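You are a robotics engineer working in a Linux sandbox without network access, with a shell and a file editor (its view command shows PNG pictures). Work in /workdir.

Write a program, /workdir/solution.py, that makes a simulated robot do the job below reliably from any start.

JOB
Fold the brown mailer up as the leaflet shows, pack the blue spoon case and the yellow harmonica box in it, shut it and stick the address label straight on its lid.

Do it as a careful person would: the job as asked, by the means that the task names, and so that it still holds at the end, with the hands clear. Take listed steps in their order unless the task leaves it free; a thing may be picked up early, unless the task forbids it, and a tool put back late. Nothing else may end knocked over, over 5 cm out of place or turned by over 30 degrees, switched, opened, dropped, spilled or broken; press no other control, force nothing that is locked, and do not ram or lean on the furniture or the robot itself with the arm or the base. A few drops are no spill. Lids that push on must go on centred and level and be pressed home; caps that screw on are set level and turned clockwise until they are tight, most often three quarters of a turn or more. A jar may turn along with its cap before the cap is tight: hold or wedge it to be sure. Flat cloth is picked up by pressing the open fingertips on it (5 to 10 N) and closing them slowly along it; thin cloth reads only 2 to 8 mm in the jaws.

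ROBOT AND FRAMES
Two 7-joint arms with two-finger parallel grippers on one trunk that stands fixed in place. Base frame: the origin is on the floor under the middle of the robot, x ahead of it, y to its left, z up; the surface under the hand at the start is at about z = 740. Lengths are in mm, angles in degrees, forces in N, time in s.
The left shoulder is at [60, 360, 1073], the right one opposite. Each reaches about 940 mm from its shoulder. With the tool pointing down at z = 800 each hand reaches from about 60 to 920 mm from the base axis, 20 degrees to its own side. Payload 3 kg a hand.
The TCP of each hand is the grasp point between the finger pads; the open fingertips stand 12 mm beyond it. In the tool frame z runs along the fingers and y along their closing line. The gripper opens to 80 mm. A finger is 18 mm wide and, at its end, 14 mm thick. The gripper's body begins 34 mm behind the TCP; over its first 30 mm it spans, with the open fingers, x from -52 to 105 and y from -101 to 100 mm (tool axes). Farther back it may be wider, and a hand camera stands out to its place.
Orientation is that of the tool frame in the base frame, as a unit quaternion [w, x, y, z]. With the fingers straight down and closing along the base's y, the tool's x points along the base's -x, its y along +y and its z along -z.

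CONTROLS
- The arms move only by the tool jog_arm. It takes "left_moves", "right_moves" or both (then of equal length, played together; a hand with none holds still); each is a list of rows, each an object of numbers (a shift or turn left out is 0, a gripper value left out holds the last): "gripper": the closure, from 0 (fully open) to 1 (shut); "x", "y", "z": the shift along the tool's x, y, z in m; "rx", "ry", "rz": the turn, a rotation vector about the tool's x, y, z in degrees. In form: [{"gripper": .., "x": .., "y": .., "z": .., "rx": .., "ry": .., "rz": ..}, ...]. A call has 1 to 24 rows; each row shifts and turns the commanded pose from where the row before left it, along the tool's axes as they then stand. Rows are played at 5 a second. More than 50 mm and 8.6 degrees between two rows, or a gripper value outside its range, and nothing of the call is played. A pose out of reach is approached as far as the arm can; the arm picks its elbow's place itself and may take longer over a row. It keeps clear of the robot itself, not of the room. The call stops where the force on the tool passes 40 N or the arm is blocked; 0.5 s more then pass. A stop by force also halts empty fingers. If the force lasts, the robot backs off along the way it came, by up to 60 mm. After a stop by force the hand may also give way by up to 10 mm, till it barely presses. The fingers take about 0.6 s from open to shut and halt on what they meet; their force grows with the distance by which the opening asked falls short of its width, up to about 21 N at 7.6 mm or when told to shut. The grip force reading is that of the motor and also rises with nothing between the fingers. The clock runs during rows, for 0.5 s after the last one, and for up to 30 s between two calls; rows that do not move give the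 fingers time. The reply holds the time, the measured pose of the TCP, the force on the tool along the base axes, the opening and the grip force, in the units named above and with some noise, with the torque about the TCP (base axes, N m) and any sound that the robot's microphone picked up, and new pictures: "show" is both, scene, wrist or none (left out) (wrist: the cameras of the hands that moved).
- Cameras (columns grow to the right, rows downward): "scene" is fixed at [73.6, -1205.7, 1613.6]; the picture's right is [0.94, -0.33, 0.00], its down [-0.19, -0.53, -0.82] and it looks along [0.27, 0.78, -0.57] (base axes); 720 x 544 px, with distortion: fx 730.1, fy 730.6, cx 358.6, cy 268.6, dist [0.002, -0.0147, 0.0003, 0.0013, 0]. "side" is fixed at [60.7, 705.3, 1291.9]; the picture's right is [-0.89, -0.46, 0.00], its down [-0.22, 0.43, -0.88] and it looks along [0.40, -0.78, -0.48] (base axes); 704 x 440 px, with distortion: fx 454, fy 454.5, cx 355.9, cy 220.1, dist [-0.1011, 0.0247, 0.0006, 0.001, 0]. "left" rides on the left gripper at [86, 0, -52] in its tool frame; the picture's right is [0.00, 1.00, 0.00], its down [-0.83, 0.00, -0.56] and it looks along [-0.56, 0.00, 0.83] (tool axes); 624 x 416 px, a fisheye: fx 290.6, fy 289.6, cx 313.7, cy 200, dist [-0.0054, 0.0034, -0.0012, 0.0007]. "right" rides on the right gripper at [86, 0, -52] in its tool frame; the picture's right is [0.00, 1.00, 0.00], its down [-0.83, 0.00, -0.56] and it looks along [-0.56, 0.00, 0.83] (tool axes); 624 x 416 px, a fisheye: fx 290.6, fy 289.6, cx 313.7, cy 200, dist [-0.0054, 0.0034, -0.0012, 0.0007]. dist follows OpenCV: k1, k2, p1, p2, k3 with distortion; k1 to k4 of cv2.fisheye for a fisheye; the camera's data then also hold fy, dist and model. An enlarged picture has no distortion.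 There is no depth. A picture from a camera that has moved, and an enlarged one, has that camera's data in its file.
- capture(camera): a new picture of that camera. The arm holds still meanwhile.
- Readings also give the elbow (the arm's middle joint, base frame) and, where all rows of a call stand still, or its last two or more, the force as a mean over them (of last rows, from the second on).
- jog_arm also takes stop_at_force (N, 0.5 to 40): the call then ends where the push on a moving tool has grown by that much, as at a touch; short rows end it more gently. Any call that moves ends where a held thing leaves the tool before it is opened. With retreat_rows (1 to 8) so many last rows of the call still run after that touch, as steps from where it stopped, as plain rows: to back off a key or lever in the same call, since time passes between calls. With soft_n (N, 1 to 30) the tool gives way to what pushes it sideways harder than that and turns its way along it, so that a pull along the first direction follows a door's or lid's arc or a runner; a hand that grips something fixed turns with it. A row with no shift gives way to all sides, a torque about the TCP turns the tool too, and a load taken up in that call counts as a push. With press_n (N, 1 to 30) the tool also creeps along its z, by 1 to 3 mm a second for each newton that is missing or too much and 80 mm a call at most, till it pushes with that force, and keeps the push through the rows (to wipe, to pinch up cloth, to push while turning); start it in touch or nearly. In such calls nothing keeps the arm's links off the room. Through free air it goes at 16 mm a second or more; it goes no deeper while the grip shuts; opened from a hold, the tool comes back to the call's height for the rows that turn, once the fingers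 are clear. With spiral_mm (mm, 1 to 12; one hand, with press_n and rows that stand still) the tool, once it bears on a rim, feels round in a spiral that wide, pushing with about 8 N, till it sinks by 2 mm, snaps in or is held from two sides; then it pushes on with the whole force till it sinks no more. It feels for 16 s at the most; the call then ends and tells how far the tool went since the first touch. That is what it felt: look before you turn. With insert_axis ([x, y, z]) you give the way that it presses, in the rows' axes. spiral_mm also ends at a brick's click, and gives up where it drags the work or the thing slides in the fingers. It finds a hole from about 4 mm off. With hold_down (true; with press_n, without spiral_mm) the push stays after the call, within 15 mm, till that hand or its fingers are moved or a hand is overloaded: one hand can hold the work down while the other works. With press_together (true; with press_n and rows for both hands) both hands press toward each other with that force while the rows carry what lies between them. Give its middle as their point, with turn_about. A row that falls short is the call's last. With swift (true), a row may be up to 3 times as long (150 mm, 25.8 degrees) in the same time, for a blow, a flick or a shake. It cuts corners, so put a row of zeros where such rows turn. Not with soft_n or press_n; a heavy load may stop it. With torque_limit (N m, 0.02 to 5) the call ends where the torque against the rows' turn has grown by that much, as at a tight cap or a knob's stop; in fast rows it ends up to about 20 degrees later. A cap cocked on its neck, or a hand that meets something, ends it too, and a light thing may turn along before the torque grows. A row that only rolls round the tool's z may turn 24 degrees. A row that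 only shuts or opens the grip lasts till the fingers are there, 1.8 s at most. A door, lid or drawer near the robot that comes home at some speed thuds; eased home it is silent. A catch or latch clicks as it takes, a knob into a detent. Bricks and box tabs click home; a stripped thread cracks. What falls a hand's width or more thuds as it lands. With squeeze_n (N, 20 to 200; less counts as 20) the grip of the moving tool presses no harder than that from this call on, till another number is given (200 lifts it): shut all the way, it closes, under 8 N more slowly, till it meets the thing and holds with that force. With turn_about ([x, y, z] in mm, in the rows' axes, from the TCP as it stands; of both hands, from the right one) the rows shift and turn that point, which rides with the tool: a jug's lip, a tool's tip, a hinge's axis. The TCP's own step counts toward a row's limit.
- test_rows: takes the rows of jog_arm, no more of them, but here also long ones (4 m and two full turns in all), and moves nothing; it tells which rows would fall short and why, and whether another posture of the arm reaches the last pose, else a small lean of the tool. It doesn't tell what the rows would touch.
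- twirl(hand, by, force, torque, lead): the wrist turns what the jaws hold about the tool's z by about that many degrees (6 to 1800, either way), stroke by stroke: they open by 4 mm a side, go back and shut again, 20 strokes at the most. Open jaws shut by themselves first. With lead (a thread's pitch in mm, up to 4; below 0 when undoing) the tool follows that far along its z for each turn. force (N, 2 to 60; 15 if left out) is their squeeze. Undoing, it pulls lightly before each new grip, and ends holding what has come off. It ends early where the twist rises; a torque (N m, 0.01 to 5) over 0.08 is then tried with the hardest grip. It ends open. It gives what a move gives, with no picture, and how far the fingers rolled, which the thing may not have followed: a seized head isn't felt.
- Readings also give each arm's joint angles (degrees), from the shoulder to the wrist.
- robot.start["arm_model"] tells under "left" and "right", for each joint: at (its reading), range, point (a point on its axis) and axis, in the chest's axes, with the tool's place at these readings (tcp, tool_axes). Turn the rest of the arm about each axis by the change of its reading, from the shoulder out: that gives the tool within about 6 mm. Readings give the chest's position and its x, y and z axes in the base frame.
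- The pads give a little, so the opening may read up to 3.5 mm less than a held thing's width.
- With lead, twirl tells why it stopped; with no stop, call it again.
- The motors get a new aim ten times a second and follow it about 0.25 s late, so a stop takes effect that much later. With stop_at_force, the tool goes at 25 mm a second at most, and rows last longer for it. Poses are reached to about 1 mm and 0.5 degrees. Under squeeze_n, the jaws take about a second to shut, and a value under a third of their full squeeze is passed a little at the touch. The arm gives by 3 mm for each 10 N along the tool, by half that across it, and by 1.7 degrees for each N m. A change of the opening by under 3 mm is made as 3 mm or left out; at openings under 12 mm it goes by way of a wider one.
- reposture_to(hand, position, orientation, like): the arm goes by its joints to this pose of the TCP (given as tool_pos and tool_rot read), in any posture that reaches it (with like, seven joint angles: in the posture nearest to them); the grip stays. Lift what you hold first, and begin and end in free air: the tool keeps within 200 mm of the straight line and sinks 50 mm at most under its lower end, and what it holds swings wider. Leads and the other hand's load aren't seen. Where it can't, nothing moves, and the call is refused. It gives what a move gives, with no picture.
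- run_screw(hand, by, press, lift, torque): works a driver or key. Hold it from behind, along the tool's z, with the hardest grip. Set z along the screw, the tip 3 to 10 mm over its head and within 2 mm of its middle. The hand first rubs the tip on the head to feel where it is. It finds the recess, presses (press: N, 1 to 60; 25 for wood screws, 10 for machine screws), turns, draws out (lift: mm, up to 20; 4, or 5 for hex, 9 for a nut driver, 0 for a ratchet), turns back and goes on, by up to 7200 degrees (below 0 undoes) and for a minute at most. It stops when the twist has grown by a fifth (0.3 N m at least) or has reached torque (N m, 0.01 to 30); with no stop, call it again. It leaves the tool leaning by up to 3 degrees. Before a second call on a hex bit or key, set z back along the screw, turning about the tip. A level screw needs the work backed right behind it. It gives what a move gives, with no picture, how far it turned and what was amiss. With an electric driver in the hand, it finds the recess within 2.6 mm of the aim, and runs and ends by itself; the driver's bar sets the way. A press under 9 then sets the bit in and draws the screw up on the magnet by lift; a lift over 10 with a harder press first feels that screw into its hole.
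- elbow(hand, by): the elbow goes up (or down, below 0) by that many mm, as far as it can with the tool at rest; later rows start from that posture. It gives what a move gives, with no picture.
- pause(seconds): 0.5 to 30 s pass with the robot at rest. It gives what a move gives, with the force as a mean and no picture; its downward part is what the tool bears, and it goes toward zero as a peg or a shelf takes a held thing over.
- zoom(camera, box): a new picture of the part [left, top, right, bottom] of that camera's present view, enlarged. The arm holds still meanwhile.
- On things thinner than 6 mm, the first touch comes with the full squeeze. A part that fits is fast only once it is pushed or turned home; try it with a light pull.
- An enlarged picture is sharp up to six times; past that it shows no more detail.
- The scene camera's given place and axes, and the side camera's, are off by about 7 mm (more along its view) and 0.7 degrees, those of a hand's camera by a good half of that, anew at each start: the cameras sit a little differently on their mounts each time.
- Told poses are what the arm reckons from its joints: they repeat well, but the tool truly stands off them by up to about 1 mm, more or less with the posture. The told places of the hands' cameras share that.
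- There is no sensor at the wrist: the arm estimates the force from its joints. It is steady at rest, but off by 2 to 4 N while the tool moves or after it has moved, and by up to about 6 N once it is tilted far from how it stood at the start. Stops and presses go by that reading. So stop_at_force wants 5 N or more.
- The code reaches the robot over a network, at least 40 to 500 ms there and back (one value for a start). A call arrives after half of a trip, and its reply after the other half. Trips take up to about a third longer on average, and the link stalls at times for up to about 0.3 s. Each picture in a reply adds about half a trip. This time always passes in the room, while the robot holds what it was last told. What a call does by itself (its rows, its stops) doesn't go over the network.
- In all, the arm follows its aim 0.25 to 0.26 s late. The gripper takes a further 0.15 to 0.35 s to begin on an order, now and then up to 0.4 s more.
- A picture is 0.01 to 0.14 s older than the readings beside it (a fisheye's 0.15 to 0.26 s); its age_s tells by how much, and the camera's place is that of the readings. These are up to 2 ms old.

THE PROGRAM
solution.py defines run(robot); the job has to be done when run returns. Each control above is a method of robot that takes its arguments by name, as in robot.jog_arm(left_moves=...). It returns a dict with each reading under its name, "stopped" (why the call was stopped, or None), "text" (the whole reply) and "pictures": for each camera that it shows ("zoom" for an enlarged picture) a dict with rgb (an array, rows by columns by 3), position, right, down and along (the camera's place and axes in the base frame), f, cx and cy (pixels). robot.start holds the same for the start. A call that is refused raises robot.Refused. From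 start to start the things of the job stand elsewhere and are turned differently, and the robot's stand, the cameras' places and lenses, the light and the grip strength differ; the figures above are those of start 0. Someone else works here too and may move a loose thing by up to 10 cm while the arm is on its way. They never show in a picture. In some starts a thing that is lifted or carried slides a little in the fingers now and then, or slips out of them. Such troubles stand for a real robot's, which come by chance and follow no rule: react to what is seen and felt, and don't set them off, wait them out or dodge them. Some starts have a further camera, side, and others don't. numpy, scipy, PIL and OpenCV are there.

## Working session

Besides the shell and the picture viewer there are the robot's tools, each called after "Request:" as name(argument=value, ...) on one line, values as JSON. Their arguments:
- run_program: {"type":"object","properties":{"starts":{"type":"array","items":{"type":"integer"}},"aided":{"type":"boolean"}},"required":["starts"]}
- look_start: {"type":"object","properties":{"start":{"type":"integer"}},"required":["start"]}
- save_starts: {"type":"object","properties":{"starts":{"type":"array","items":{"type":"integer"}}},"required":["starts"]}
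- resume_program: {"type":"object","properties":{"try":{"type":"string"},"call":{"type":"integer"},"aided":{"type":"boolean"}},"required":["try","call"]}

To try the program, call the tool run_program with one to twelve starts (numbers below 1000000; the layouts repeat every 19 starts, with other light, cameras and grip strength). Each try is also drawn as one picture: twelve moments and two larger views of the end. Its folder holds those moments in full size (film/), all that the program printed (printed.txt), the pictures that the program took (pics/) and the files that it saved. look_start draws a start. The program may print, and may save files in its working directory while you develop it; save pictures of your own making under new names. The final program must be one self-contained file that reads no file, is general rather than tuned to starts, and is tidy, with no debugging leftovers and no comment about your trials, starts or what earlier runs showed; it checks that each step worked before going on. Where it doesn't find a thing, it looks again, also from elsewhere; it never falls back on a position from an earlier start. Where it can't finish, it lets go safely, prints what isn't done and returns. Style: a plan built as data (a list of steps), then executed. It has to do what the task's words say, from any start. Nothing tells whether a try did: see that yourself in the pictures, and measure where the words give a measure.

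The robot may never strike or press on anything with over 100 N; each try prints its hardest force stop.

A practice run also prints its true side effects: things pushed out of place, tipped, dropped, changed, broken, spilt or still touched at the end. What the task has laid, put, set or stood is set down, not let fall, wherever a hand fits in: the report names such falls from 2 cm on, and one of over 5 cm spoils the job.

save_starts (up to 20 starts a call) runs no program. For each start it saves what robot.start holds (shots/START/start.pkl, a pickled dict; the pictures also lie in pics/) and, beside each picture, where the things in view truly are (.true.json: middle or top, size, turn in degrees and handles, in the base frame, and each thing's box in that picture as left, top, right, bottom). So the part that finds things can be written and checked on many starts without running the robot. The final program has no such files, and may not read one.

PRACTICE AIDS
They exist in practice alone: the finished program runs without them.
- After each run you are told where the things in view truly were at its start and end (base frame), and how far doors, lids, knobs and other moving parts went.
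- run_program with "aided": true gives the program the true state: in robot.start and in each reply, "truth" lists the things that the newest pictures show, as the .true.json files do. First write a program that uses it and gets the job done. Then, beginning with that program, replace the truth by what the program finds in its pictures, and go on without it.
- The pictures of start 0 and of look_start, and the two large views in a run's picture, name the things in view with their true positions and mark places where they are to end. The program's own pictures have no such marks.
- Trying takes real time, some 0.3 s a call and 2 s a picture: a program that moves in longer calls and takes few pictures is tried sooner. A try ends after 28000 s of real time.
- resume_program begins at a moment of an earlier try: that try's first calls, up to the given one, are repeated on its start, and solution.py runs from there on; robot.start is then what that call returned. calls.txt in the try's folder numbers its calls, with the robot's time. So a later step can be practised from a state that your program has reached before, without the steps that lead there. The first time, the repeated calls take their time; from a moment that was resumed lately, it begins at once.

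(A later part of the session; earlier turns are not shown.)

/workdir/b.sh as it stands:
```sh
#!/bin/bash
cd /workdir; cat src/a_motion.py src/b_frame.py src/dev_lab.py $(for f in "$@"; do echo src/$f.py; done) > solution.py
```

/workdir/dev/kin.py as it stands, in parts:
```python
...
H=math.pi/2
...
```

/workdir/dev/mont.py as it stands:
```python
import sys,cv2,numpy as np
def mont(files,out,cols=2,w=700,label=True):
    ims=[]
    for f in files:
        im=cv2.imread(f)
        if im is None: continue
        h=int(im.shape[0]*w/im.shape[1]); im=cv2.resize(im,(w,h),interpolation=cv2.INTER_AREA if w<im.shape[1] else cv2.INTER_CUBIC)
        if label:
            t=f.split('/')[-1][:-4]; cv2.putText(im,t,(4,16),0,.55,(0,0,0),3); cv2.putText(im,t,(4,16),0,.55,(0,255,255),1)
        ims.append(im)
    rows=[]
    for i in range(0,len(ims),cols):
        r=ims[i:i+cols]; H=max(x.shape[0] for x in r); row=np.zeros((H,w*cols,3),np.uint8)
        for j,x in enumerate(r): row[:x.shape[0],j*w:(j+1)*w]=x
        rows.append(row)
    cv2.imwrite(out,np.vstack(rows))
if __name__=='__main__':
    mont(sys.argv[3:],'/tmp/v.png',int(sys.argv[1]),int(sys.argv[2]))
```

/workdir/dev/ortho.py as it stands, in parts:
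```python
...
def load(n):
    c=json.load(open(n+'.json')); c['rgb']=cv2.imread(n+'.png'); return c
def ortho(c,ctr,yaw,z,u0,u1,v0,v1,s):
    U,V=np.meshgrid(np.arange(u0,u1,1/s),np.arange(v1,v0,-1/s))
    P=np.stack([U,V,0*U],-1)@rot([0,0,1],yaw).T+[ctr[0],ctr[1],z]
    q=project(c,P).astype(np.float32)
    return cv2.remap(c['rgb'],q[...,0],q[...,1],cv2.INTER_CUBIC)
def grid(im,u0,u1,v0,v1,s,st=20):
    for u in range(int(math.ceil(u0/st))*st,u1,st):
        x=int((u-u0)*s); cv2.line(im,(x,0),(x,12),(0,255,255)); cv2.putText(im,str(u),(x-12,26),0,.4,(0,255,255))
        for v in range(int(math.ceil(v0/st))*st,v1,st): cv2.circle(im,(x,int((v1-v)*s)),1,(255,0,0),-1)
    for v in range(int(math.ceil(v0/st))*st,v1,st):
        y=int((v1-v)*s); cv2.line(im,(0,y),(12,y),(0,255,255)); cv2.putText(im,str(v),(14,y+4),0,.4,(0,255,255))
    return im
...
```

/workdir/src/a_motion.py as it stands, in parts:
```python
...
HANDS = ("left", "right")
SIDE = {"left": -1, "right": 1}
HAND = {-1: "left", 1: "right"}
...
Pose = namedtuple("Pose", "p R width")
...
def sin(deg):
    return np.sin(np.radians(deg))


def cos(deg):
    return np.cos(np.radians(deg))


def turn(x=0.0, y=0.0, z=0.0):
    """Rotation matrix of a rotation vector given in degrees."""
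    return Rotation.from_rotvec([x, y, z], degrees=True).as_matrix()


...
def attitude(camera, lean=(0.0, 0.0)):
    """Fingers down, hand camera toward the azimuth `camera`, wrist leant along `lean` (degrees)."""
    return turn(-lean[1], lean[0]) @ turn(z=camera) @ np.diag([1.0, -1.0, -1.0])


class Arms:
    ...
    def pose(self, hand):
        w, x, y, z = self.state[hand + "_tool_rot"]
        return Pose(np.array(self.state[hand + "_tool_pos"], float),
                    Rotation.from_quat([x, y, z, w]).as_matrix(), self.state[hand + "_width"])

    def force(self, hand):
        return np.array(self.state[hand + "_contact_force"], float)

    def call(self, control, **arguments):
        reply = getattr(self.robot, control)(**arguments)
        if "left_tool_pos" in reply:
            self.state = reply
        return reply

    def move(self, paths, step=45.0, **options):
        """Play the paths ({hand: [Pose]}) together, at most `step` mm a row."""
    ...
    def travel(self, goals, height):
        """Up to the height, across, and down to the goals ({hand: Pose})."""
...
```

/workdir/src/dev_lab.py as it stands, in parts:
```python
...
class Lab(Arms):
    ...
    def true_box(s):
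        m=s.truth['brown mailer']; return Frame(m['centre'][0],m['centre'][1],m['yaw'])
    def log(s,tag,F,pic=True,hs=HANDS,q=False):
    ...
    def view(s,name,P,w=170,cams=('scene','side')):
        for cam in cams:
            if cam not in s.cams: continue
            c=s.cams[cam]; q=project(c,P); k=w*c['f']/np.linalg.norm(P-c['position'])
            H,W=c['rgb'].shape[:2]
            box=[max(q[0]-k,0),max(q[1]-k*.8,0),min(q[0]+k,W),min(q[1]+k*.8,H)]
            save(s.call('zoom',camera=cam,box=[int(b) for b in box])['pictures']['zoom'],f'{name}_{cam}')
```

Request:
resume_program(try="027_start10", call=22)

```text
start 10: the program crashed; ended at 47 s after 2 calls; force stops 0; side effects: sold box is still touched; picture: runs/033_start10/film.png
truly, at the start (base frame, mm): brown mailer middle [423.0, 22.0, 741.0], turned -108.0 degrees; blue spoon case middle [384.0, 392.0, 756.0], turned -146.0 degrees; brown mailer inside top [426.0, 20.0, 743.0], turned -108.0 degrees; yellow harmonica box middle [429.0, 317.0, 757.0], turned -153.0 degrees; address label middle [398.0, -409.0, 815.0], turned -118.0 degrees; sold tray middle [406.0, 354.0, 745.0], turned -149.0 degrees; mailer leaflet middle [856.0, -1.0, 873.0], turned -94.0 degrees; brown mailer tuck flap middle [683.0, -63.0, 741.0], turned to -0.0 degrees (shut 90.0, open 0.0); brown mailer right lid wing middle [566.0, -144.0, 741.0], turned to 0.0 degrees (shut 90.0, open 0.0); brown mailer left inner wall middle [484.0, 210.0, 741.0], turned to 0.0 degrees (shut 90.0, open 0.0); brown mailer lid middle [599.0, -35.0, 741.0], turned to 0.0 degrees (shut 90.0, open 0.0); brown mailer left wall top middle [474.0, 179.0, 741.0], turned to 0.0 degrees (shut 90.0, open 0.0);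 brown mailer left outer wall middle [463.0, 148.0, 741.0], turned to 0.0 degrees (shut 90.0, open 0.0); brown mailer left front ear middle [374.0, 172.0, 741.0], turned to -0.0 degrees (shut 90.0, open 0.0); brown mailer right back ear middle [471.0, -129.0, 741.0], turned to 0.0 degrees (shut 90.0, open 0.0); brown mailer back wall middle [512.0, -7.0, 741.0], turned to -0.0 degrees (shut 90.0, open 0.0)
truly, at the end (base frame, mm): brown mailer middle [394.0, -51.0, 741.0], turned -91.0 degrees; blue spoon case middle [384.0, 392.0, 756.0], turned -146.0 degrees; brown mailer inside top [398.0, -51.0, 743.0], turned -91.0 degrees; yellow harmonica box middle [429.0, 317.0, 757.0], turned -153.0 degrees; address label middle [398.0, -409.0, 815.0], turned -118.0 degrees; brown mailer front wall middle [302.0, -50.0, 750.0], turned to 16.8 degrees (shut 90.0, open 0.0); brown mailer back wall middle [487.0, -53.0, 741.0], turned to 0.0 degrees (shut 90.0, open 0.0); brown mailer left outer wall middle [396.0, 82.0, 742.0], turned to 0.0 degrees (shut 90.0, open 0.0); brown mailer right outer wall middle [391.0, -184.0, 742.0], turned to 0.0 degrees (shut 90.0, open 0.0); brown mailer left front ear middle [305.0, 79.0, 750.0], turned to 0.1 degrees (shut 90.0, open 0.0); brown mailer right front ear middle [300.0, -178.0, 750.0], turned to 0.0 degrees (shut 90.0, open 0.0); brown mailer left back ear middle [488.0, 75.0, 742.0], turned to 0.1 degrees (shut 90.0, open 0.0); brown mailer right back ear middle [484.0, -182.0, 742.0], turned to 0.0 degrees (shut 90.0, open 0.0); brown mailer left wall top middle [397.0, 114.0, 742.0], turned to 0.4 degrees (shut 90.0, open 0.0); brown mailer right wall top middle [391.0, -217.0, 742.0], turned to 0.0 degrees (shut 90.0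, open 0.0); brown mailer lid middle [579.0, -55.0, 742.0], turned to -0.0 degrees (shut 90.0, open 0.0)
truly, parts that move: brown mailer tuck flap turns from 90 (shut) to 0 (open) degrees: -0 at the start, -0 to -0 on the way, -0 at the end; brown mailer right lid wing turns from 90 (shut) to 0 (open) degrees: 0 at the start, 0 to 0 on the way, 0 at the end; brown mailer left inner wall turns from 90 (shut) to 0 (open) degrees: 0 at the start, 0 to 0 on the way, 0 at the end; brown mailer lid turns from 90 (shut) to 0 (open) degrees: 0 at the start, 0 to 0 on the way, -0 at the end; brown mailer left wall top turns from 90 (shut) to 0 (open) degrees: 0 at the start, 0 to 0.4 on the way, 0.4 at the end; brown mailer left outer wall turns from 90 (shut) to 0 (open) degrees: 0 at the start, 0 to 0 on the way, 0 at the end; brown mailer left front ear turns from 90 (shut) to 0 (open) degrees: -0 at the start, -0 to 0.1 on the way, 0.1 at the end; brown mailer right back ear turns from 90 (shut) to 0 (open) degrees: 0 at the start, 0 to 0 on the way, 0 at the end
Traceback (most recent call last):
  File "solution.py", line 230, in run
    g = Lab(robot); g.look(); F = g.true_box(); g.log('start',F,0)
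                                  ~~~~~~~~~~^^
  File "solution.py", line 206, in true_box
    m=s.truth['brown mailer']; return Frame(m['centre'][0],m['centre'][1],m['yaw'])
      ~~~~~~~^^^^^^^^^^^^^^^^
KeyError: 'brown mailer'
```

Request:
resume_program(try="027_start10", call=22, aided=true)

```text
start 10: the program ran to its end; ended at 186 s after 34 calls; force stops 0; side effects: sold box is still touched; picture: runs/034_start10/film.png
truly, at the start (base frame, mm): brown mailer middle [423.0, 22.0, 741.0], turned -108.0 degrees; blue spoon case middle [384.0, 392.0, 756.0], turned -146.0 degrees; brown mailer inside top [426.0, 20.0, 743.0], turned -108.0 degrees; yellow harmonica box middle [429.0, 317.0, 757.0], turned -153.0 degrees; address label middle [398.0, -409.0, 815.0], turned -118.0 degrees; sold tray middle [406.0, 354.0, 745.0], turned -149.0 degrees; mailer leaflet middle [856.0, -1.0, 873.0], turned -94.0 degrees; brown mailer tuck flap middle [683.0, -63.0, 741.0], turned to -0.0 degrees (shut 90.0, open 0.0); brown mailer right lid wing middle [566.0, -144.0, 741.0], turned to 0.0 degrees (shut 90.0, open 0.0); brown mailer left inner wall middle [484.0, 210.0, 741.0], turned to 0.0 degrees (shut 90.0, open 0.0); brown mailer lid middle [599.0, -35.0, 741.0], turned to 0.0 degrees (shut 90.0, open 0.0); brown mailer left wall top middle [474.0, 179.0, 741.0], turned to 0.0 degrees (shut 90.0, open 0.0); brown mailer left outer wall middle [463.0, 148.0, 741.0], turned to 0.0 degrees (shut 90.0, open 0.0); brown mailer left front ear middle [374.0, 172.0, 741.0], turned to -0.0 degrees (shut 90.0, open 0.0); brown mailer right back ear middle [471.0, -129.0, 741.0], turned to 0.0 degrees (shut 90.0, open 0.0); brown mailer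 back wall middle [512.0, -7.0, 741.0], turned to -0.0 degrees (shut 90.0, open 0.0)
truly, at the end (base frame, mm): brown mailer middle [397.0, -51.0, 741.0], turned -91.0 degrees; blue spoon case middle [384.0, 392.0, 756.0], turned -146.0 degrees; brown mailer inside top [401.0, -51.0, 743.0], turned -91.0 degrees; yellow harmonica box middle [429.0, 317.0, 757.0], turned -153.0 degrees; address label middle [398.0, -409.0, 815.0], turned -118.0 degrees; brown mailer back wall middle [491.0, -52.0, 742.0], turned to 0.0 degrees (shut 90.0, open 0.0); brown mailer front wall middle [322.0, -49.0, 768.0], turned to 67.1 degrees (shut 90.0, open 0.0); brown mailer right outer wall middle [395.0, -184.0, 741.0], turned to 0.0 degrees (shut 90.0, open 0.0); brown mailer left outer wall middle [399.0, 82.0, 742.0], turned to 0.1 degrees (shut 90.0, open 0.0); brown mailer right back ear middle [487.0, -181.0, 742.0], turned to 0.0 degrees (shut 90.0, open 0.0); brown mailer left back ear middle [491.0, 76.0, 742.0], turned to 0.1 degrees (shut 90.0, open 0.0); brown mailer right front ear middle [320.0, -178.0, 768.0], turned to 0.0 degrees (shut 90.0, open 0.0); brown mailer left front ear middle [324.0, 79.0, 768.0], turned to 0.0 degrees (shut 90.0, open 0.0); brown mailer lid middle [583.0, -54.0, 742.0], turned to -0.0 degrees (shut 90.0, open 0.0); brown mailer right wall top middle [395.0, -217.0, 742.0], turned to -0.0 degrees (shut 90.0, open 0.0); brown mailer left wall top middle [400.0, 115.0, 742.0], turned to 0.4 degrees (shut 90.0, open 0.0)
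truly, parts that move: brown mailer tuck flap turns from 90 (shut) to 0 (open) degrees: -0 at the start, -0 to -0 on the way, -0 at the end; brown mailer right lid wing turns from 90 (shut) to 0 (open) degrees: 0 at the start, 0 to 0 on the way, 0 at the end; brown mailer left inner wall turns from 90 (shut) to 0 (open) degrees: 0 at the start, 0 to 0 on the way, 0 at the end; brown mailer lid turns from 90 (shut) to 0 (open) degrees: 0 at the start, -0.1 to 0 on the way, -0 at the end; brown mailer left wall top turns from 90 (shut) to 0 (open) degrees: 0 at the start, 0 to 0.4 on the way, 0.4 at the end; brown mailer left outer wall turns from 90 (shut) to 0 (open) degrees: 0 at the start, 0 to 0.2 on the way, 0.1 at the end; brown mailer left front ear turns from 90 (shut) to 0 (open) degrees: -0 at the start, -0 to 0.1 on the way, 0 at the end; brown mailer right back ear turns from 90 (shut) to 0 (open) degrees: 0 at the start, 0 to 0 on the way, 0 at the end
[2] start  L[ 0.2 -142.5  30.9] F[1 0 0] w0 R[0.2 13.9 18. ] F[3 3 14] w60 box[0 0 1] -91 0 fwal=17
[6] pre   L[ 0.8 -131.2  17.4] F[0 0 -1] w0 R[1.3 38.5 17.9] F[9 -8 28] w60 box[1 0 1] -91 0 
[7] 120   L[1.2 -57.1 49.5] F[0 -2 5] w0 R[0.7 40.4 17.6] F[7 -4 26] w60 box[0 3 1] -91 0 fwal=115
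[9] 120   L[0.7 -57.1 49. ] F[0 -3 4] w0 R[0.6 40.5 17.6] F[7 -3 25] w60 box[0 3 1] -91 0 
[11] 120   L[1. -57.2 48.5] F[-2 -4 2] w0 R[0.6 40.6 17.6] F[7 -2 25] w60 box[0 3 1] -91 0 
[13] 120   L[0.8 -57.4 48.7] F[0 -3 2] w0 R[0.5 40.6 17.6] F[8 -2 26] w60 box[0 3 1] -91 0 
[15] 120   L[0.6 -57.6 48.9] F[-1 -2 4] w0 R[0.5 40.7 17.6] F[7 -2 25] w60 box[0 3 1] -91 0 
[17] 120   L[1. -57.6 48.6] F[0 -2 2] w0 R[0.4 40.8 17.6] F[4 -1 23] w60 box[0 3 1] -91 0 
[19] 120   L[0.9 -57.7 48. ] F[-1 -4 0] w0 R[0.4 40.8 17.6] F[5 -1 24] w60 box[0 3 1] -91 0 
[21] 120   L[0.8 -57.5 48.2] F[-1 -2 3] w0 R[0.4 40.8 17.6] F[5 -1 24] w60 box[0 3 1] -91 0 
[23] 120   L[0.8 -57.7 48.5] F[-3 -4 2] w0 R[0.3 40.9 17.6] F[6 -1 24] w60 box[0 3 1] -91 0 
[25] 120   L[0.6 -58.2 48.5] F[-1 -5 2] w0 R[0.3 40.9 17.6] F[6 0 24] w60 box[0 3 1] -91 0 fwal=114
[27] 120   L[0.5 -57.8 48. ] F[0 -3 2] w0 R[0.1 41.1 17.6] F[7 -1 24] w60 box[0 3 1] -91 0 
[29] 120   L[0.5 -57.4 47.9] F[-3 -2 5] w0 R[-0. 41.1 17.6] F[6 0 24] w60 box[0 3 1] -91 0 
[31] 120   L[0.6 -58.2 48. ] F[-1 -3 2] w0 R[-0. 41.1 17.6] F[5 -1 23] w60 box[0 3 1] -91 0 
[33] 120   L[0.8 -58.2 48.1] F[-3 -4 3] w0 R[-0. 41.2 17.6] F[5 0 23] w60 box[0 3 1] -91 0
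```

```bash
cd /workdir && python dev/mont.py 3 520 runs/003_start0/{hand_scene,hand_side,hand2_scene,hand2_side,fing_side,fing2_side}.png
```

```text
(no output)
```

View /tmp/v.png

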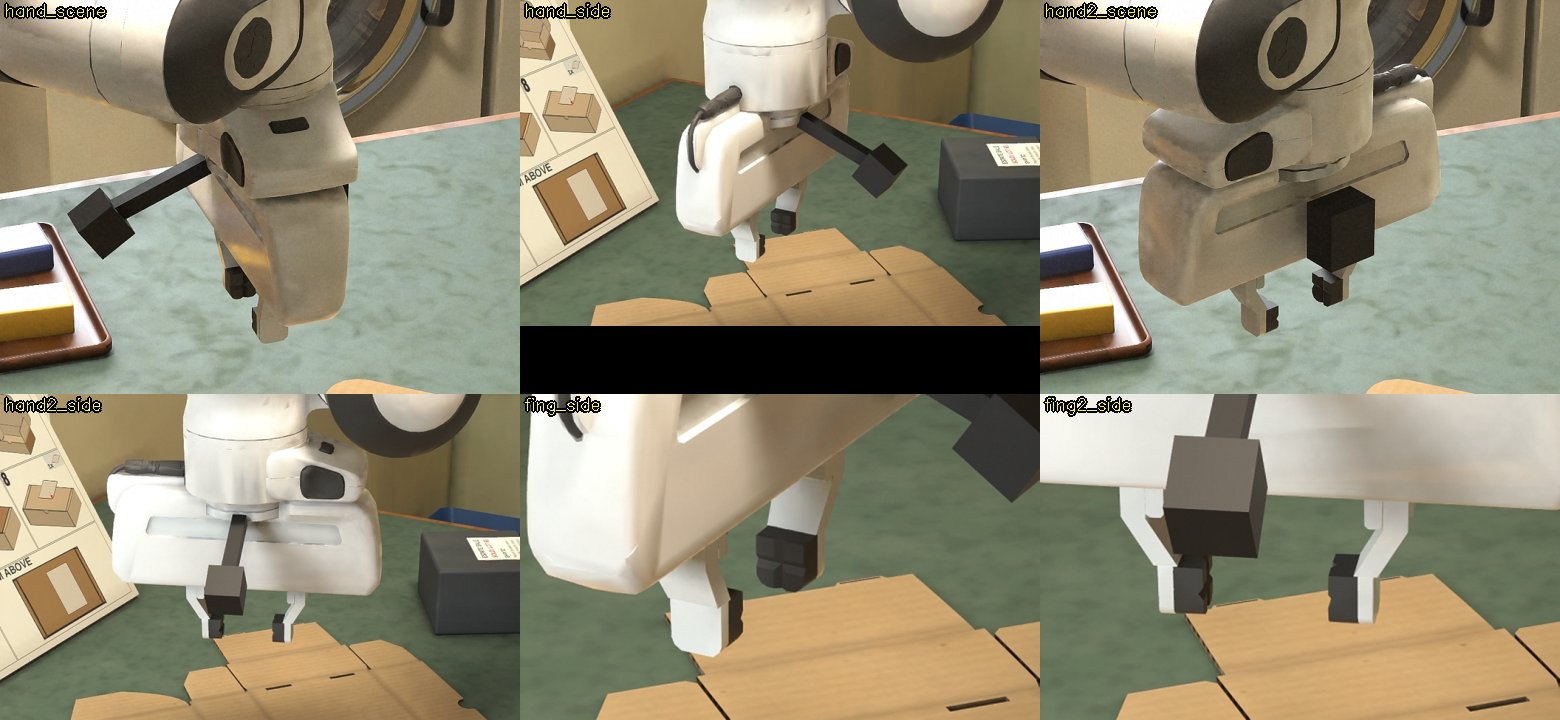

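```bash
cd /workdir && cat > src/b_frame.py <<'EOF'


TABLE = 740.0
TIP = 12.0          # the fingertips stand this far beyond the TCP
BOARD = 2.8


class Frame:
    """A place on the table: u along the mailer's length, v toward its lid, z above the table."""

    def __init__(self, x, y, yaw):
        self.origin = np.array([x, y, TABLE])
        self.yaw = yaw
        self.R = turn(z=yaw)

    def world(self, point):
        return self.origin + np.asarray(point, float) @ self.R.T

    def local(self, point):
        return (point - self.origin) @ self.R

    def tipped(self, about, u=0.0, v=0.0):
        """This frame turned round its point `about` by so many degrees about u and v."""
        other = copy.copy(self)
        other.R = self.R @ turn(u, v)
        other.origin = self.world(about) - other.R @ np.asarray(about, float)
        return other

    def tool(self, point, camera, lean=(0, 0), width=None, contact=(0, 0, TIP), side=1):
        """The tool pose that puts its point `contact` at `point`; side -1 mirrors it in u."""
        R = attitude(camera, lean)
        p = np.asarray(point, float) - R @ contact
        if side < 0:
            p, R = p * [-1, 1, 1], np.diag([-1, 1, 1]) @ R @ np.diag([1, -1, 1])
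        return Pose(self.world(p), self.R @ R, width)

EOF
sed -i '1i import copy' src/a_motion.py
cat > src/t4.py <<'EOF'
def arc(hinge, radius, angle, sign):
    return hinge[0] + sign * radius * cos(angle), hinge[1] + radius * sin(angle)
def span(a, b, step):
    return np.linspace(a, b, max(1, math.ceil(abs(b - a) / step)) + 1)
ramp = np.interp

def front_wall(g, F):
    hold = lambda dz: F.tool((0, 30, BOARD + dz), -90, (0, 42), 60, (-9, 0, TIP))
    push = lambda v, z, t=0: F.tool((0, v, z), -90, (0, -t), 0, (-9, 0, TIP))
    g.travel({'right': hold(20), 'left': push(-131, 20)}, 860)
    g.move({'right': [hold(4)], 'left': [push(-131, 4)]}, step=10)
    g.move({'right': [hold(-4.5)], 'left': [push(-131, -3)]}, step=.7); g.log('down', F, 0)
    z0 = F.local(g.pose('left').p)[2] - TIP; z = z0
    g.move({'left': [push(-131, z)]}, step=.7)
    while F.local(g.pose('left').p)[2] - TIP < z0 + .25:
        z += .3; g.move({'left': [push(-131, z)]})
    v = -131
    while (F.R.T @ g.force('left'))[1] > -9 and v < -105:
        v += 2.5; g.move({'left': [push(v, z)]}, step=.8)
    hv = F.local(g.pose('left').p)[1] + 9 + 59; r = hv - v
    A = lambda a: push(*arc((hv, z), r, a, -1))
    g.move({'left': [A(a) for a in (1.5, 3, 6, 10, 15, 20, 25, 30, 35, 40, 44)]}); g.log('lift', F, 'scene')
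    g.move({'left': [A(a) for a in (38, 32, 26)] + [push(*arc((hv, z), 62, 20, -1)), push(hv-68, 18)]})
    Q = lambda a: push(*arc((hv - 5, BOARD), ramp(a, [0, 40, 70], [50, 50, 44]), a, -1), ramp(a,[70,130],[20,30]))
    g.move({'left': [push(hv-68, 10, 20), push(hv-56, 9, 20)] + [Q(a) for a in span(12, 150, 6)]})
    g.call('pause', seconds=3); g.log('over', F, 'scene')
    g.move({'left': [Q(a) for a in span(144, 64, 8)]})
    g.move({'right': [hold(8)]}, step=3); g.log('front', F, 'scene')

def drag(g, F, G):
    at = lambda H, dz: {h: [H.tool((150, 0, BOARD + dz), -60, width=0, side=SIDE[h])] for h in HANDS}
    g.travel({h: p[0] for h, p in at(F, 20).items()}, 860); g.move(at(F, 4), step=15); g.move(at(F, -3), step=.7)
    way = [Frame(*(F.origin + (G.origin - F.origin) * f)[:2], F.yaw + (G.yaw - F.yaw) * f) for f in np.linspace(0, 1, 7)[1:]]
    g.move({h: [at(H, -3)[h][0] for H in way] for h in HANDS}, step=8); g.move(at(G, 3), step=1.5); g.move(at(G, 100)); g.log('dragged', G, 'scene')

def grip(F, s, width=0, wall=90, dz=0):
    return F.tipped((0, -64, 1.4), u=90 - wall).tool((76, -64, 47 + dz), 0, (15, 0), width, (0, 0, 0), s)

def pinch(g, F, s):
    h = HAND[s]
    g.travel({h: grip(F, s, 40, 86, 40), HAND[-s]: F.tool((170, -80, 130), 0, width=70, side=-s)}, 880)
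    g.move({h: [grip(F, s, 40, 86)]}, step=15); g.move({h: [grip(F, s, 0, 86)]}); g.call('pause', seconds=.5); g.log('pinch', F, 'scene', q=True)

def front_ear(g, F, s):
    h = HAND[s]
    E = lambda a, z=30: F.tool((100 + 44 * cos(a) + 12 * sin(a), -66 + 44 * sin(a) - 12 * cos(a) - 42, z), 0, width=70, side=s)
    g.move({h: [E(-32, 90), E(-32)]}, step=25)
    g.move({h: [E(a) for a in span(-32, 156, 10)]}); g.call('pause', seconds=3); g.log('ear', F)
    g.move({h: [E(a) for a in span(150, 70, 10)] + [E(70, 90)]}); g.log('free', F)

def back_wall(g, F, s):
    h, o = HAND[s], HAND[-s]
    P = lambda v, z, lean, cam=-90, u=-30: F.tool((u, v, z), cam, (0, lean), 0, side=s)
    G = lambda a: F.tipped((s * 103, 0, 0), v=s * a)
    g.travel({h: P(325, 50, 20)}, 900)
    g.move({h: [P(320, 9, 22)], o: [grip(G(12), -s)]}, step=8); g.log('roll', F, q=True)
    g.move({h: [P(302, 9, 25)]}, step=6)
    A = lambda a, cam=-90: P(*arc((64, 1.4), ramp(a, [2, 12, 70], [238, 232, 222]), a, 1), ramp(a, [10, 50], [25, 10]), cam)
    g.move({h: [A(a) for a in span(2, 12, 2)], o: [grip(G(a), -s) for a in (12, 12, 9, 6, 3, 0)]}); g.log('under', F)
    g.move({h: [A(a) for a in span(12, 40, 1.5)]}); g.log('40', F)
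    g.move({h: [A(a) for a in span(40, 66, 1.5)]}); g.log('66', F, q=True)
    g.move({h: [A(66, c) for c in span(-90, 90, 8)]}); g.log('yawed', F, q=True)
    v, z = arc((64, 1.4), 222, 66, 1)
    W = lambda a, lean=45: F.tool((-30, *arc((65, 1.4), 53, a, 1)), 90, (0, lean), 0, (-9, 0, TIP), s)
    g.move({h: [P(v, z, 25, 90), P(v - 8, z - 30, 45, 90)]}, step=10); g.log('lean', F, q=True)
    g.move({h: [P(110, 70, 45, 90), W(62)]}, step=10); g.log('wedge', F, q=True)
    g.move({h: [W(a) for a in span(62, 100, 5)]}); g.log('100', F)
    g.move({h: [W(a) for a in span(100, 125, 4)]}); g.call('pause', seconds=3); g.log('125', F, q=True)
    g.view('b', F.world((0, 40, 110)), 240)
    g.move({h: [W(a) for a in span(120, 60, 8)] + [P(170, 60, 45, 90)]}); g.log('back', F)

def run(robot):
    g = Lab(robot); F = g.true_box()
    drag(g, F, Frame(385, -60, -90)); F = g.true_box()
    front_wall(g, F); F = g.true_box()
    pinch(g, F, -1); front_ear(g, F, 1); back_wall(g, F, 1)
EOF
./b.sh t4; python dev/dry.py 10 | grep -E "DRY|q\["
```

```text
  DRY gap 26 (np.float64(16.458988705204476), 'hand', 'cam')
  DRY gap 27 (np.float64(18.934785670723514), 'hand', 'cam')
  DRY gap 29 (np.float64(22.136239234641835), 'w7', 'hand')
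[38] pinch  L[-76. -67.2 46.9] F[0 0 0] w0 q[163 -25 -142 156 -34  0 -56] R[170. -80. 142.] F[0 0 0] w70 q[4 -18 49 166 28 29 -45] box[0 0 1] -108 0 
  DRY short 35 ('right', 13, 6, array([15., 67., 15., 37., -1., 92., 41.])) 4
  DRY short 36 ('right', 0, 4, array([17., 80., 13., 27., -0., 88., 39.])) 6
[50] roll   L[-62.3 -64.  83.2] F[0 0 0] w0 q[164 -15 -132 153 -27  18 -51] R[-30. 324.5 20.1] F[0 0 0] w0 q[22 80 -2 27 14 90 37] box[0 0 1] -108 0 
  DRY short 37 ('right', 0, 43, array([22., 80., -2., 27., 14., 91., 37.])) 3
  DRY short 38 ('right', 0, 46, array([22., 80., -2., 27., 14., 92., 37.])) 2
[60] 66    L[-76. -64. 47.] F[0 0 0] w0 q[157 -27 -135 154 -29  7 -60] R[-30. 156.7 216.7] F[0 0 0] w0 q[17 26 18 100  0 61 52] box[0 0 1] -108 0 
[63] yawed  L[-76. -64. 47.] F[0 0 0] w0 q[157 -27 -135 154 -29  7 -60] R[-30. 156.7 216.7] F[0 0 0] w0 q[-8  34  48 100 -19  63 -117] box[0 0 1] -108 0 
[66] lean   L[-76. -64. 47.] F[0 0 0] w0 q[157 -27 -135 154 -29  7 -60] R[-30. 154.8 182.7] F[0 0 0] w0 q[-6  57  49  75  -4  91 -125] box[0 0 1] -108 0 
[69] wedge  L[-76. -64. 47.] F[0 0 0] w0 q[157 -27 -135 154 -29  7 -60] R[-30. 104.7 50.3] F[0 0 0] w0 q[-5  63  45  86  -7  74 -127] box[0 0 1] -108 0 
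[76] 125   L[-76. -64. 47.] F[0 0 0] w0 q[157 -27 -135 154 -29  7 -60] R[-30.  49.4 46.9] F[0 0 0] w0 q[-6  60  47  97  -6  67 -124] box[0 0 1] -108 0 
```

```bash
cd /workdir && cat dev/ortho.py; sed -n 1,40p dev/base.py | cut -c1-160 | head -30; head -c 600 runs/003_start0/topz1.json; grep -n "top" runs/003_start0/solution.py | head
```

```text
import sys; sys.path.insert(0,'/workdir/dev')
from base import *
def load(n):
    c=json.load(open(n+'.json')); c['rgb']=cv2.imread(n+'.png'); return c
def ortho(c,ctr,yaw,z,u0,u1,v0,v1,s):
    U,V=np.meshgrid(np.arange(u0,u1,1/s),np.arange(v1,v0,-1/s))
    P=np.stack([U,V,0*U],-1)@rot([0,0,1],yaw).T+[ctr[0],ctr[1],z]
    q=project(c,P).astype(np.float32)
    return cv2.remap(c['rgb'],q[...,0],q[...,1],cv2.INTER_CUBIC)
def grid(im,u0,u1,v0,v1,s,st=20):
    for u in range(int(math.ceil(u0/st))*st,u1,st):
        x=int((u-u0)*s); cv2.line(im,(x,0),(x,12),(0,255,255)); cv2.putText(im,str(u),(x-12,26),0,.4,(0,255,255))
        for v in range(int(math.ceil(v0/st))*st,v1,st): cv2.circle(im,(x,int((v1-v)*s)),1,(255,0,0),-1)
    for v in range(int(math.ceil(v0/st))*st,v1,st):
        y=int((v1-v)*s); cv2.line(im,(0,y),(12,y),(0,255,255)); cv2.putText(im,str(v),(14,y+4),0,.4,(0,255,255))
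    return im
if __name__=='__main__':
    R='runs/003_start0/'
    a=(-20,240,-140,320,3)
    ims=[grid(ortho(load(R+n),[456,-198],-41,742.8,*a),*a) for n in ('top1','top3')]
    cv2.imwrite('/tmp/v.png',np.hstack(ims))
import numpy as np, json, cv2, math
from PIL import Image
from scipy.spatial.transform import Rotation as Rot
np.set_printoptions(precision=1, suppress=True, linewidth=160)
HANDS=('left','right')
def unit(v):
    v=np.asarray(v,float); return v/np.linalg.norm(v)
def rot(axis,deg): return Rot.from_rotvec(unit(axis)*math.radians(deg)).as_matrix()
def frame(z,y):
    z=unit(z); y=np.asarray(y,float); y=unit(y-z*(y@z)); return np.column_stack([np.cross(y,z),y,z])
def quat(q): return Rot.from_quat([q[1],q[2],q[3],q[0]]).as_matrix()
DOWN=frame([0,0,-1],[0,1,0])
class Halt(Exception): pass
class Rig:
    def __init__(s,robot):
        s.robot=robot; s.last=robot.start; s.n=0; s.truth={}
        s.cmd={h:s.pose(h) for h in HANDS}
        s.note(robot.start)
    def note(s,r):
        s.last=r
        t=r.get('truth')
        if t:
            if isinstance(t,dict): t=t.get('things',t)
            for x in t: s.truth[x['name']]=x
        return r
    def pose(s,h): return np.array(s.last[h+'_tool_pos'],float),quat(s.last[h+'_tool_rot'])
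    def force(s,h): return np.array(s.last[h+'_contact_force'],float)
    def go(s,step=45.,turn=8.,**kw):
        """paths: left=[(p,R,grip)], right=[...]"""
        paths={h:kw.pop(h) for h in HANDS if kw.get(h) is not None}
{"position": [526.7, -299.5, 1000.3], "right": [-0.756, 0.6545, 0.0009], "down": [0.6462, 0.7462, 0.1599], "along": [0.104, 0.1215, -0.9871], "f": 590.8, "cx": 308.1, "cy": 435.4, "age_s": 0.165}4:np.set_printoptions(precision=1, suppress=True, linewidth=160)
58:            if r['stopped'] or 'press_n' in kw or 'soft_n' in kw:
59:                if r['stopped']: print('  STOP',r['stopped'])
61:                if r['stopped']: break
107:        p=g.shot('right',f'top{k}')
108:        g.zoom('right',[190,30,440,280],f'topz{k}')
```

```bash
cd /workdir && python - <<'EOF'
import sys; sys.path.insert(0,'dev')
from ortho import *
R='runs/003_start0/'
a=(-150,240,-140,320,1.7)
ims=[grid(ortho(load(R+n),[456,-198],-41,742.8,*a),*a) for n in ('top2','top3')]
cv2.imwrite('/tmp/v.png',np.hstack(ims))
EOF
```

```text
(no output)
```

View /tmp/v.png

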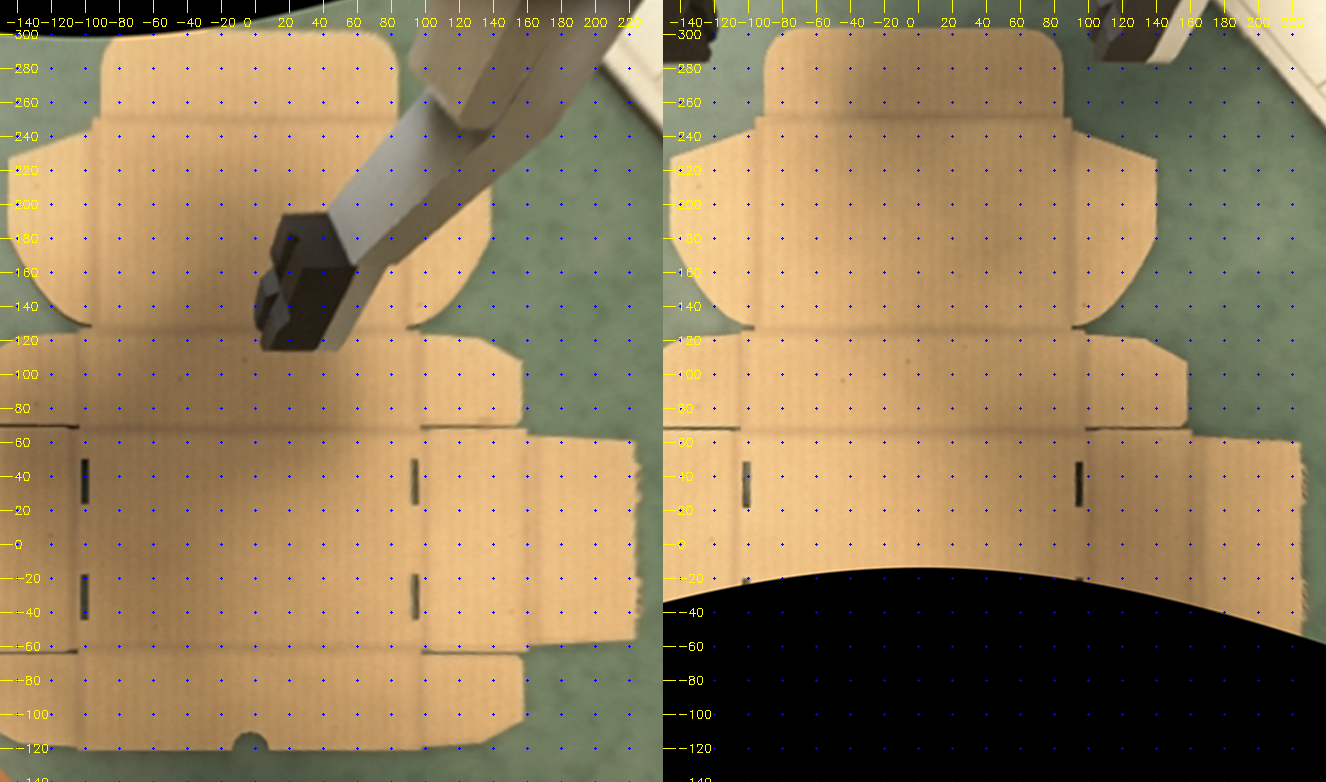

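```bash
cd /workdir && python - <<'EOF'
s=open('src/t4.py').read()
a=s.index('def back_wall'); b=s.index('def run(')
s=s[:a]+'''def back_wall(g, F, s):
    h, o = HAND[s], HAND[-s]
    P = lambda u, v, z, lean, cam=0: F.tool((u, v, z), cam, (lean * cos(cam), lean * sin(cam)), 0, side=s)
    G = lambda a: F.tipped((-s * 103, 0, 0), v=-s * a)
    g.travel({h: P(115, 270, 60, 25)}, 900)
    g.move({h: [P(112, 270, 14, 25)], o: [grip(G(15), -s)]}, step=10); g.log('roll', F, q=True)
    g.move({h: [P(84, 270, 16, 28), P(79, 270, 30, 38)]}, step=6)
    def A(e):
        v, z = arc((64, 1.4), 203, e, 1)
        return P(79, v + 18 * sin(e), z - 27, 38)
    g.move({h: [A(e) for e in span(16.5, 21, 1)], o: [grip(G(a), -s) for a in (12.5, 10, 7.5, 5, 2.5, 0)]}); g.log('under', F)
    g.move({h: [A(e) for e in span(21, 45, 1.5)]}); g.log('45', F)
    g.move({h: [A(e) for e in span(45, 68, 1.5)]}); g.log('68', F, q=True)
    v, z = arc((64, 1.4), 203, 68, 1)
    W = lambda a, lean=45: F.tool((-55, *arc((65, 1.4), 53, a, 1)), 90, (0, lean), 0, (-9, 0, TIP), s)
    g.move({h: [P(79 - 20 * f, v + 17 - 16 * f, z - 27 - 20 * f, 38 + 7 * f, 90 * f) for f in span(0, 1, .1)]}); g.log('yawed', F, q=True)
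    g.move({h: [P(-30, 108, 70, 45, 90), W(62)]}, step=12); g.log('wedge', F, q=True)
    g.move({h: [W(a) for a in span(62, 100, 5)]}); g.log('100', F)
    g.move({h: [W(a) for a in span(100, 125, 4)]}); g.call('pause', seconds=3); g.log('125', F, q=True)
    g.view('b', F.world((0, 40, 110)), 240)
    g.move({h: [W(a) for a in span(120, 60, 8)] + [P(-55, 190, 60, 45, 90)]}); g.log('back', F)

'''+s[b:]
open('src/t4.py','w').write(s)
EOF
./b.sh t4; python dev/dry.py 10 | grep -E "DRY|q\[" | cut -c1-170
```

```text
  DRY gap 26 (np.float64(16.458988705204476), 'hand', 'cam')
  DRY gap 27 (np.float64(18.934785670723514), 'hand', 'cam')
  DRY gap 29 (np.float64(22.136239234641835), 'w7', 'hand')
[38] pinch  L[-76. -67.2 46.9] F[0 0 0] w0 q[163 -25 -142 156 -34  0 -56] R[170. -80. 142.] F[0 0 0] w70 q[4 -18 49 166 28 29 -45] box[0 0 1] -108 0 
[50] roll   L[-89.1 -64.  52.4] F[0 0 0] w0 q[133 -42 -124 154 -34  9 -70] R[117.1 270.  24.9] F[0 0 0] w0 q[-22 47 35 119 -7 11 -63] box[0 0 1] -108 0 
[60] 68    L[-76. -64. 47.] F[0 0 0] w0 q[156 -28 -135 153 -34  8 -57] R[86.4 156.7 172.1] F[0 0 0] w0 q[-51 35 71 143  0  4 -61] box[0 0 1] -108 0 
[63] yawed  L[-76. -64. 47.] F[0 0 0] w0 q[156 -28 -135 153 -34  8 -57] R[59. 149.5 151.1] F[0 0 0] w0 q[-30  64  67  94 -21  86 -119] box[0 0 1] -108 0 
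[66] wedge  L[-76. -64. 47.] F[0 0 0] w0 q[156 -28 -135 153 -34  8 -57] R[-55. 104.7 50.3] F[0 0 0] w0 q[-10  77  60  79 -25  80 -116] box[0 0 1] -108 0 
[73] 125   L[-76. -64. 47.] F[0 0 0] w0 q[156 -28 -135 153 -34  8 -57] R[-55.  49.4 46.9] F[0 0 0] w0 q[-12  75  61  90 -25  72 -112] box[0 0 1] -108 0 
```

Request:
run_program(starts=[10], aided=true)

```text
start 10: the program crashed; ended at 75 s after 34 calls; force stops 0; side effects: sold box front is still touched; picture: runs/035_start10/film.png
truly, at the start (base frame, mm): brown mailer middle [423.0, 22.0, 741.0], turned -108.0 degrees; blue spoon case middle [384.0, 392.0, 756.0], turned -146.0 degrees; brown mailer inside top [426.0, 20.0, 743.0], turned -108.0 degrees; yellow harmonica box middle [429.0, 317.0, 757.0], turned -153.0 degrees; address label middle [398.0, -409.0, 815.0], turned -118.0 degrees; sold tray middle [406.0, 354.0, 745.0], turned -149.0 degrees; mailer leaflet middle [856.0, -1.0, 873.0], turned -94.0 degrees; brown mailer tuck flap middle [683.0, -63.0, 741.0], turned to -0.0 degrees (shut 90.0, open 0.0); brown mailer right lid wing middle [566.0, -144.0, 741.0], turned to 0.0 degrees (shut 90.0, open 0.0); brown mailer left inner wall middle [484.0, 210.0, 741.0], turned to 0.0 degrees (shut 90.0, open 0.0); brown mailer lid middle [599.0, -35.0, 741.0], turned to 0.0 degrees (shut 90.0, open 0.0); brown mailer left wall top middle [474.0, 179.0, 741.0], turned to 0.0 degrees (shut 90.0, open 0.0); brown mailer left outer wall middle [463.0, 148.0, 741.0], turned to 0.0 degrees (shut 90.0, open 0.0); brown mailer left front ear middle [374.0, 172.0, 741.0], turned to -0.0 degrees (shut 90.0, open 0.0); brown mailer right back ear middle [471.0, -129.0, 741.0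], turned to 0.0 degrees (shut 90.0, open 0.0); brown mailer back wall middle [512.0, -7.0, 741.0], turned to -0.0 degrees (shut 90.0, open 0.0)
truly, at the end (base frame, mm): brown mailer middle [391.0, -51.0, 742.0], turned -91.0 degrees; blue spoon case middle [384.0, 392.0, 756.0], turned -146.0 degrees; brown mailer inside top [395.0, -51.0, 743.0], turned -91.0 degrees; yellow harmonica box middle [429.0, 317.0, 757.0], turned -153.0 degrees; address label middle [398.0, -409.0, 815.0], turned -118.0 degrees; brown mailer left front ear middle [325.0, 78.0, 770.0], turned to -0.9 degrees (shut 90.0, open 0.0); brown mailer front wall middle [324.0, -51.0, 771.0], turned to 85.7 degrees (shut 90.0, open 0.0); brown mailer right front ear middle [323.0, -179.0, 770.0], turned to -0.9 degrees (shut 90.0, open 0.0); brown mailer left outer wall middle [392.0, 82.0, 742.0], turned to 0.0 degrees (shut 90.0, open 0.0); brown mailer left wall top middle [392.0, 115.0, 742.0], turned to 0.4 degrees (shut 90.0, open 0.0); brown mailer left inner wall middle [393.0, 147.0, 742.0], turned to -0.0 degrees (shut 90.0, open 0.0); brown mailer right outer wall middle [389.0, -184.0, 742.0], turned to 0.0 degrees (shut 90.0, open 0.0); brown mailer right wall top middle [389.0, -217.0, 742.0], turned to -0.1 degrees (shut 90.0, open 0.0); brown mailer right inner wall middle [388.0, -249.0, 742.0], turned to 0.1 degrees (shut 90.0, open 0.0); brown mailer left back ear middle [484.0, 76.0, 742.0], turned to 0.1 degrees (shut 90.0, open 0.0); brown mailer back wall middle [484.0, -52.0, 742.0], turned to -0.0 degrees (shut 90.0, open 0.0)
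truly, parts that move: brown mailer tuck flap turns from 90 (shut) to 0 (open) degrees: -0 at the start, -0 to -0 on the way, -0 at the end; brown mailer right lid wing turns from 90 (shut) to 0 (open) degrees: 0 at the start, 0 to 0 on the way, 0 at the end; brown mailer left inner wall turns from 90 (shut) to 0 (open) degrees: 0 at the start, 0 to 0 on the way, -0 at the end; brown mailer lid turns from 90 (shut) to 0 (open) degrees: 0 at the start, -0.1 to 0 on the way, -0 at the end; brown mailer left wall top turns from 90 (shut) to 0 (open) degrees: 0 at the start, 0 to 0.5 on the way, 0.4 at the end; brown mailer left outer wall turns from 90 (shut) to 0 (open) degrees: 0 at the start, 0 to 0.1 on the way, 0 at the end; brown mailer left front ear turns from 90 (shut) to 0 (open) degrees: -0 at the start, -13 to 0.1 on the way, -0.9 at the end; brown mailer right back ear turns from 90 (shut) to 0 (open) degrees: 0 at the start, 0 to 0 on the way, 0 at the end
[7] dragged L[-150.1  -0.3 114.6] F[2 0 0] w0 R[150.8 -0.1 114.4] F[1 0 2] w0 box[-8 4 2] -91 0 
[10] down   L[-0.2 -140.7  13.1] F[-3 -1 8] w0 R[-0. 31.5 17.7] F[6 -2 19] w60 box[0 0 1] -91 0 
[20] lift   L[-0.9 -112.8  51.5] F[-2 -9 0] w0 R[-0.3 35.5 17.9] F[3 7 14] w60 box[-1 5 1] -91 0 fwal=39
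[25] over   L[0.1 -42.3 35.2] F[-3 -3 10] w0 R[-0.2 34.9 17.9] F[4 4 16] w60 box[0 4 1] -91 0 lfear=-13 rfear=-13 fwal=141
[28] front  L[-0.3 -98.1 52.3] F[1 -1 1] w0 R[0.5 31. 25.3] F[3 0 2] w60 box[0 2 1] -91 0 lfear=-1 rfear=-1 fwal=81
[33] pinch  L[-76.6 -68.3 48.1] F[1 0 1] w3 q[88  22 -26 145  94  12 -118] R[170.1 -80.3 142.4] F[0 1 2] w70 q[-11 -33 56 174 48 37 -91] box[-1 0 2] -91 0 fwal=86
  TEXT[34] right hand out of reach, approached as far as the arm can: row 7 (row 7: the arm would meet the other arm; short by 20.0 mm and 0.0 degrees)
Traceback (most recent call last):
  File "solution.py", line 312, in run
    pinch(g, F, -1); front_ear(g, F, 1); back_wall(g, F, 1)
                     ~~~~~~~~~^^^^^^^^^
  File "solution.py", line 282, in front_ear
    g.move({h: [E(-32, 90), E(-32)]}, step=25)
    ~~~~~~^^^^^^^^^^^^^^^^^^^^^^^^^^^^^^^^^^^^
  File "solution.py", line 92, in move
    raise Trouble(reply["stopped"] or "an arm fell short of its pose")
<run_path>.Trouble: an arm fell short of its pose
```

```bash
cd /workdir && ls runs/035*/film && python dev/mont.py 2 760 $(ls runs/035*/film/* | tail -2)
```

```text
00_0s.png
01_5s.png
02_16s.png
03_22s.png
04_32s.png
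05_37s.png
06_48s.png
07_56s.png
08_61s.png
09_62s.png
10_73s.png
11_75s.png
```

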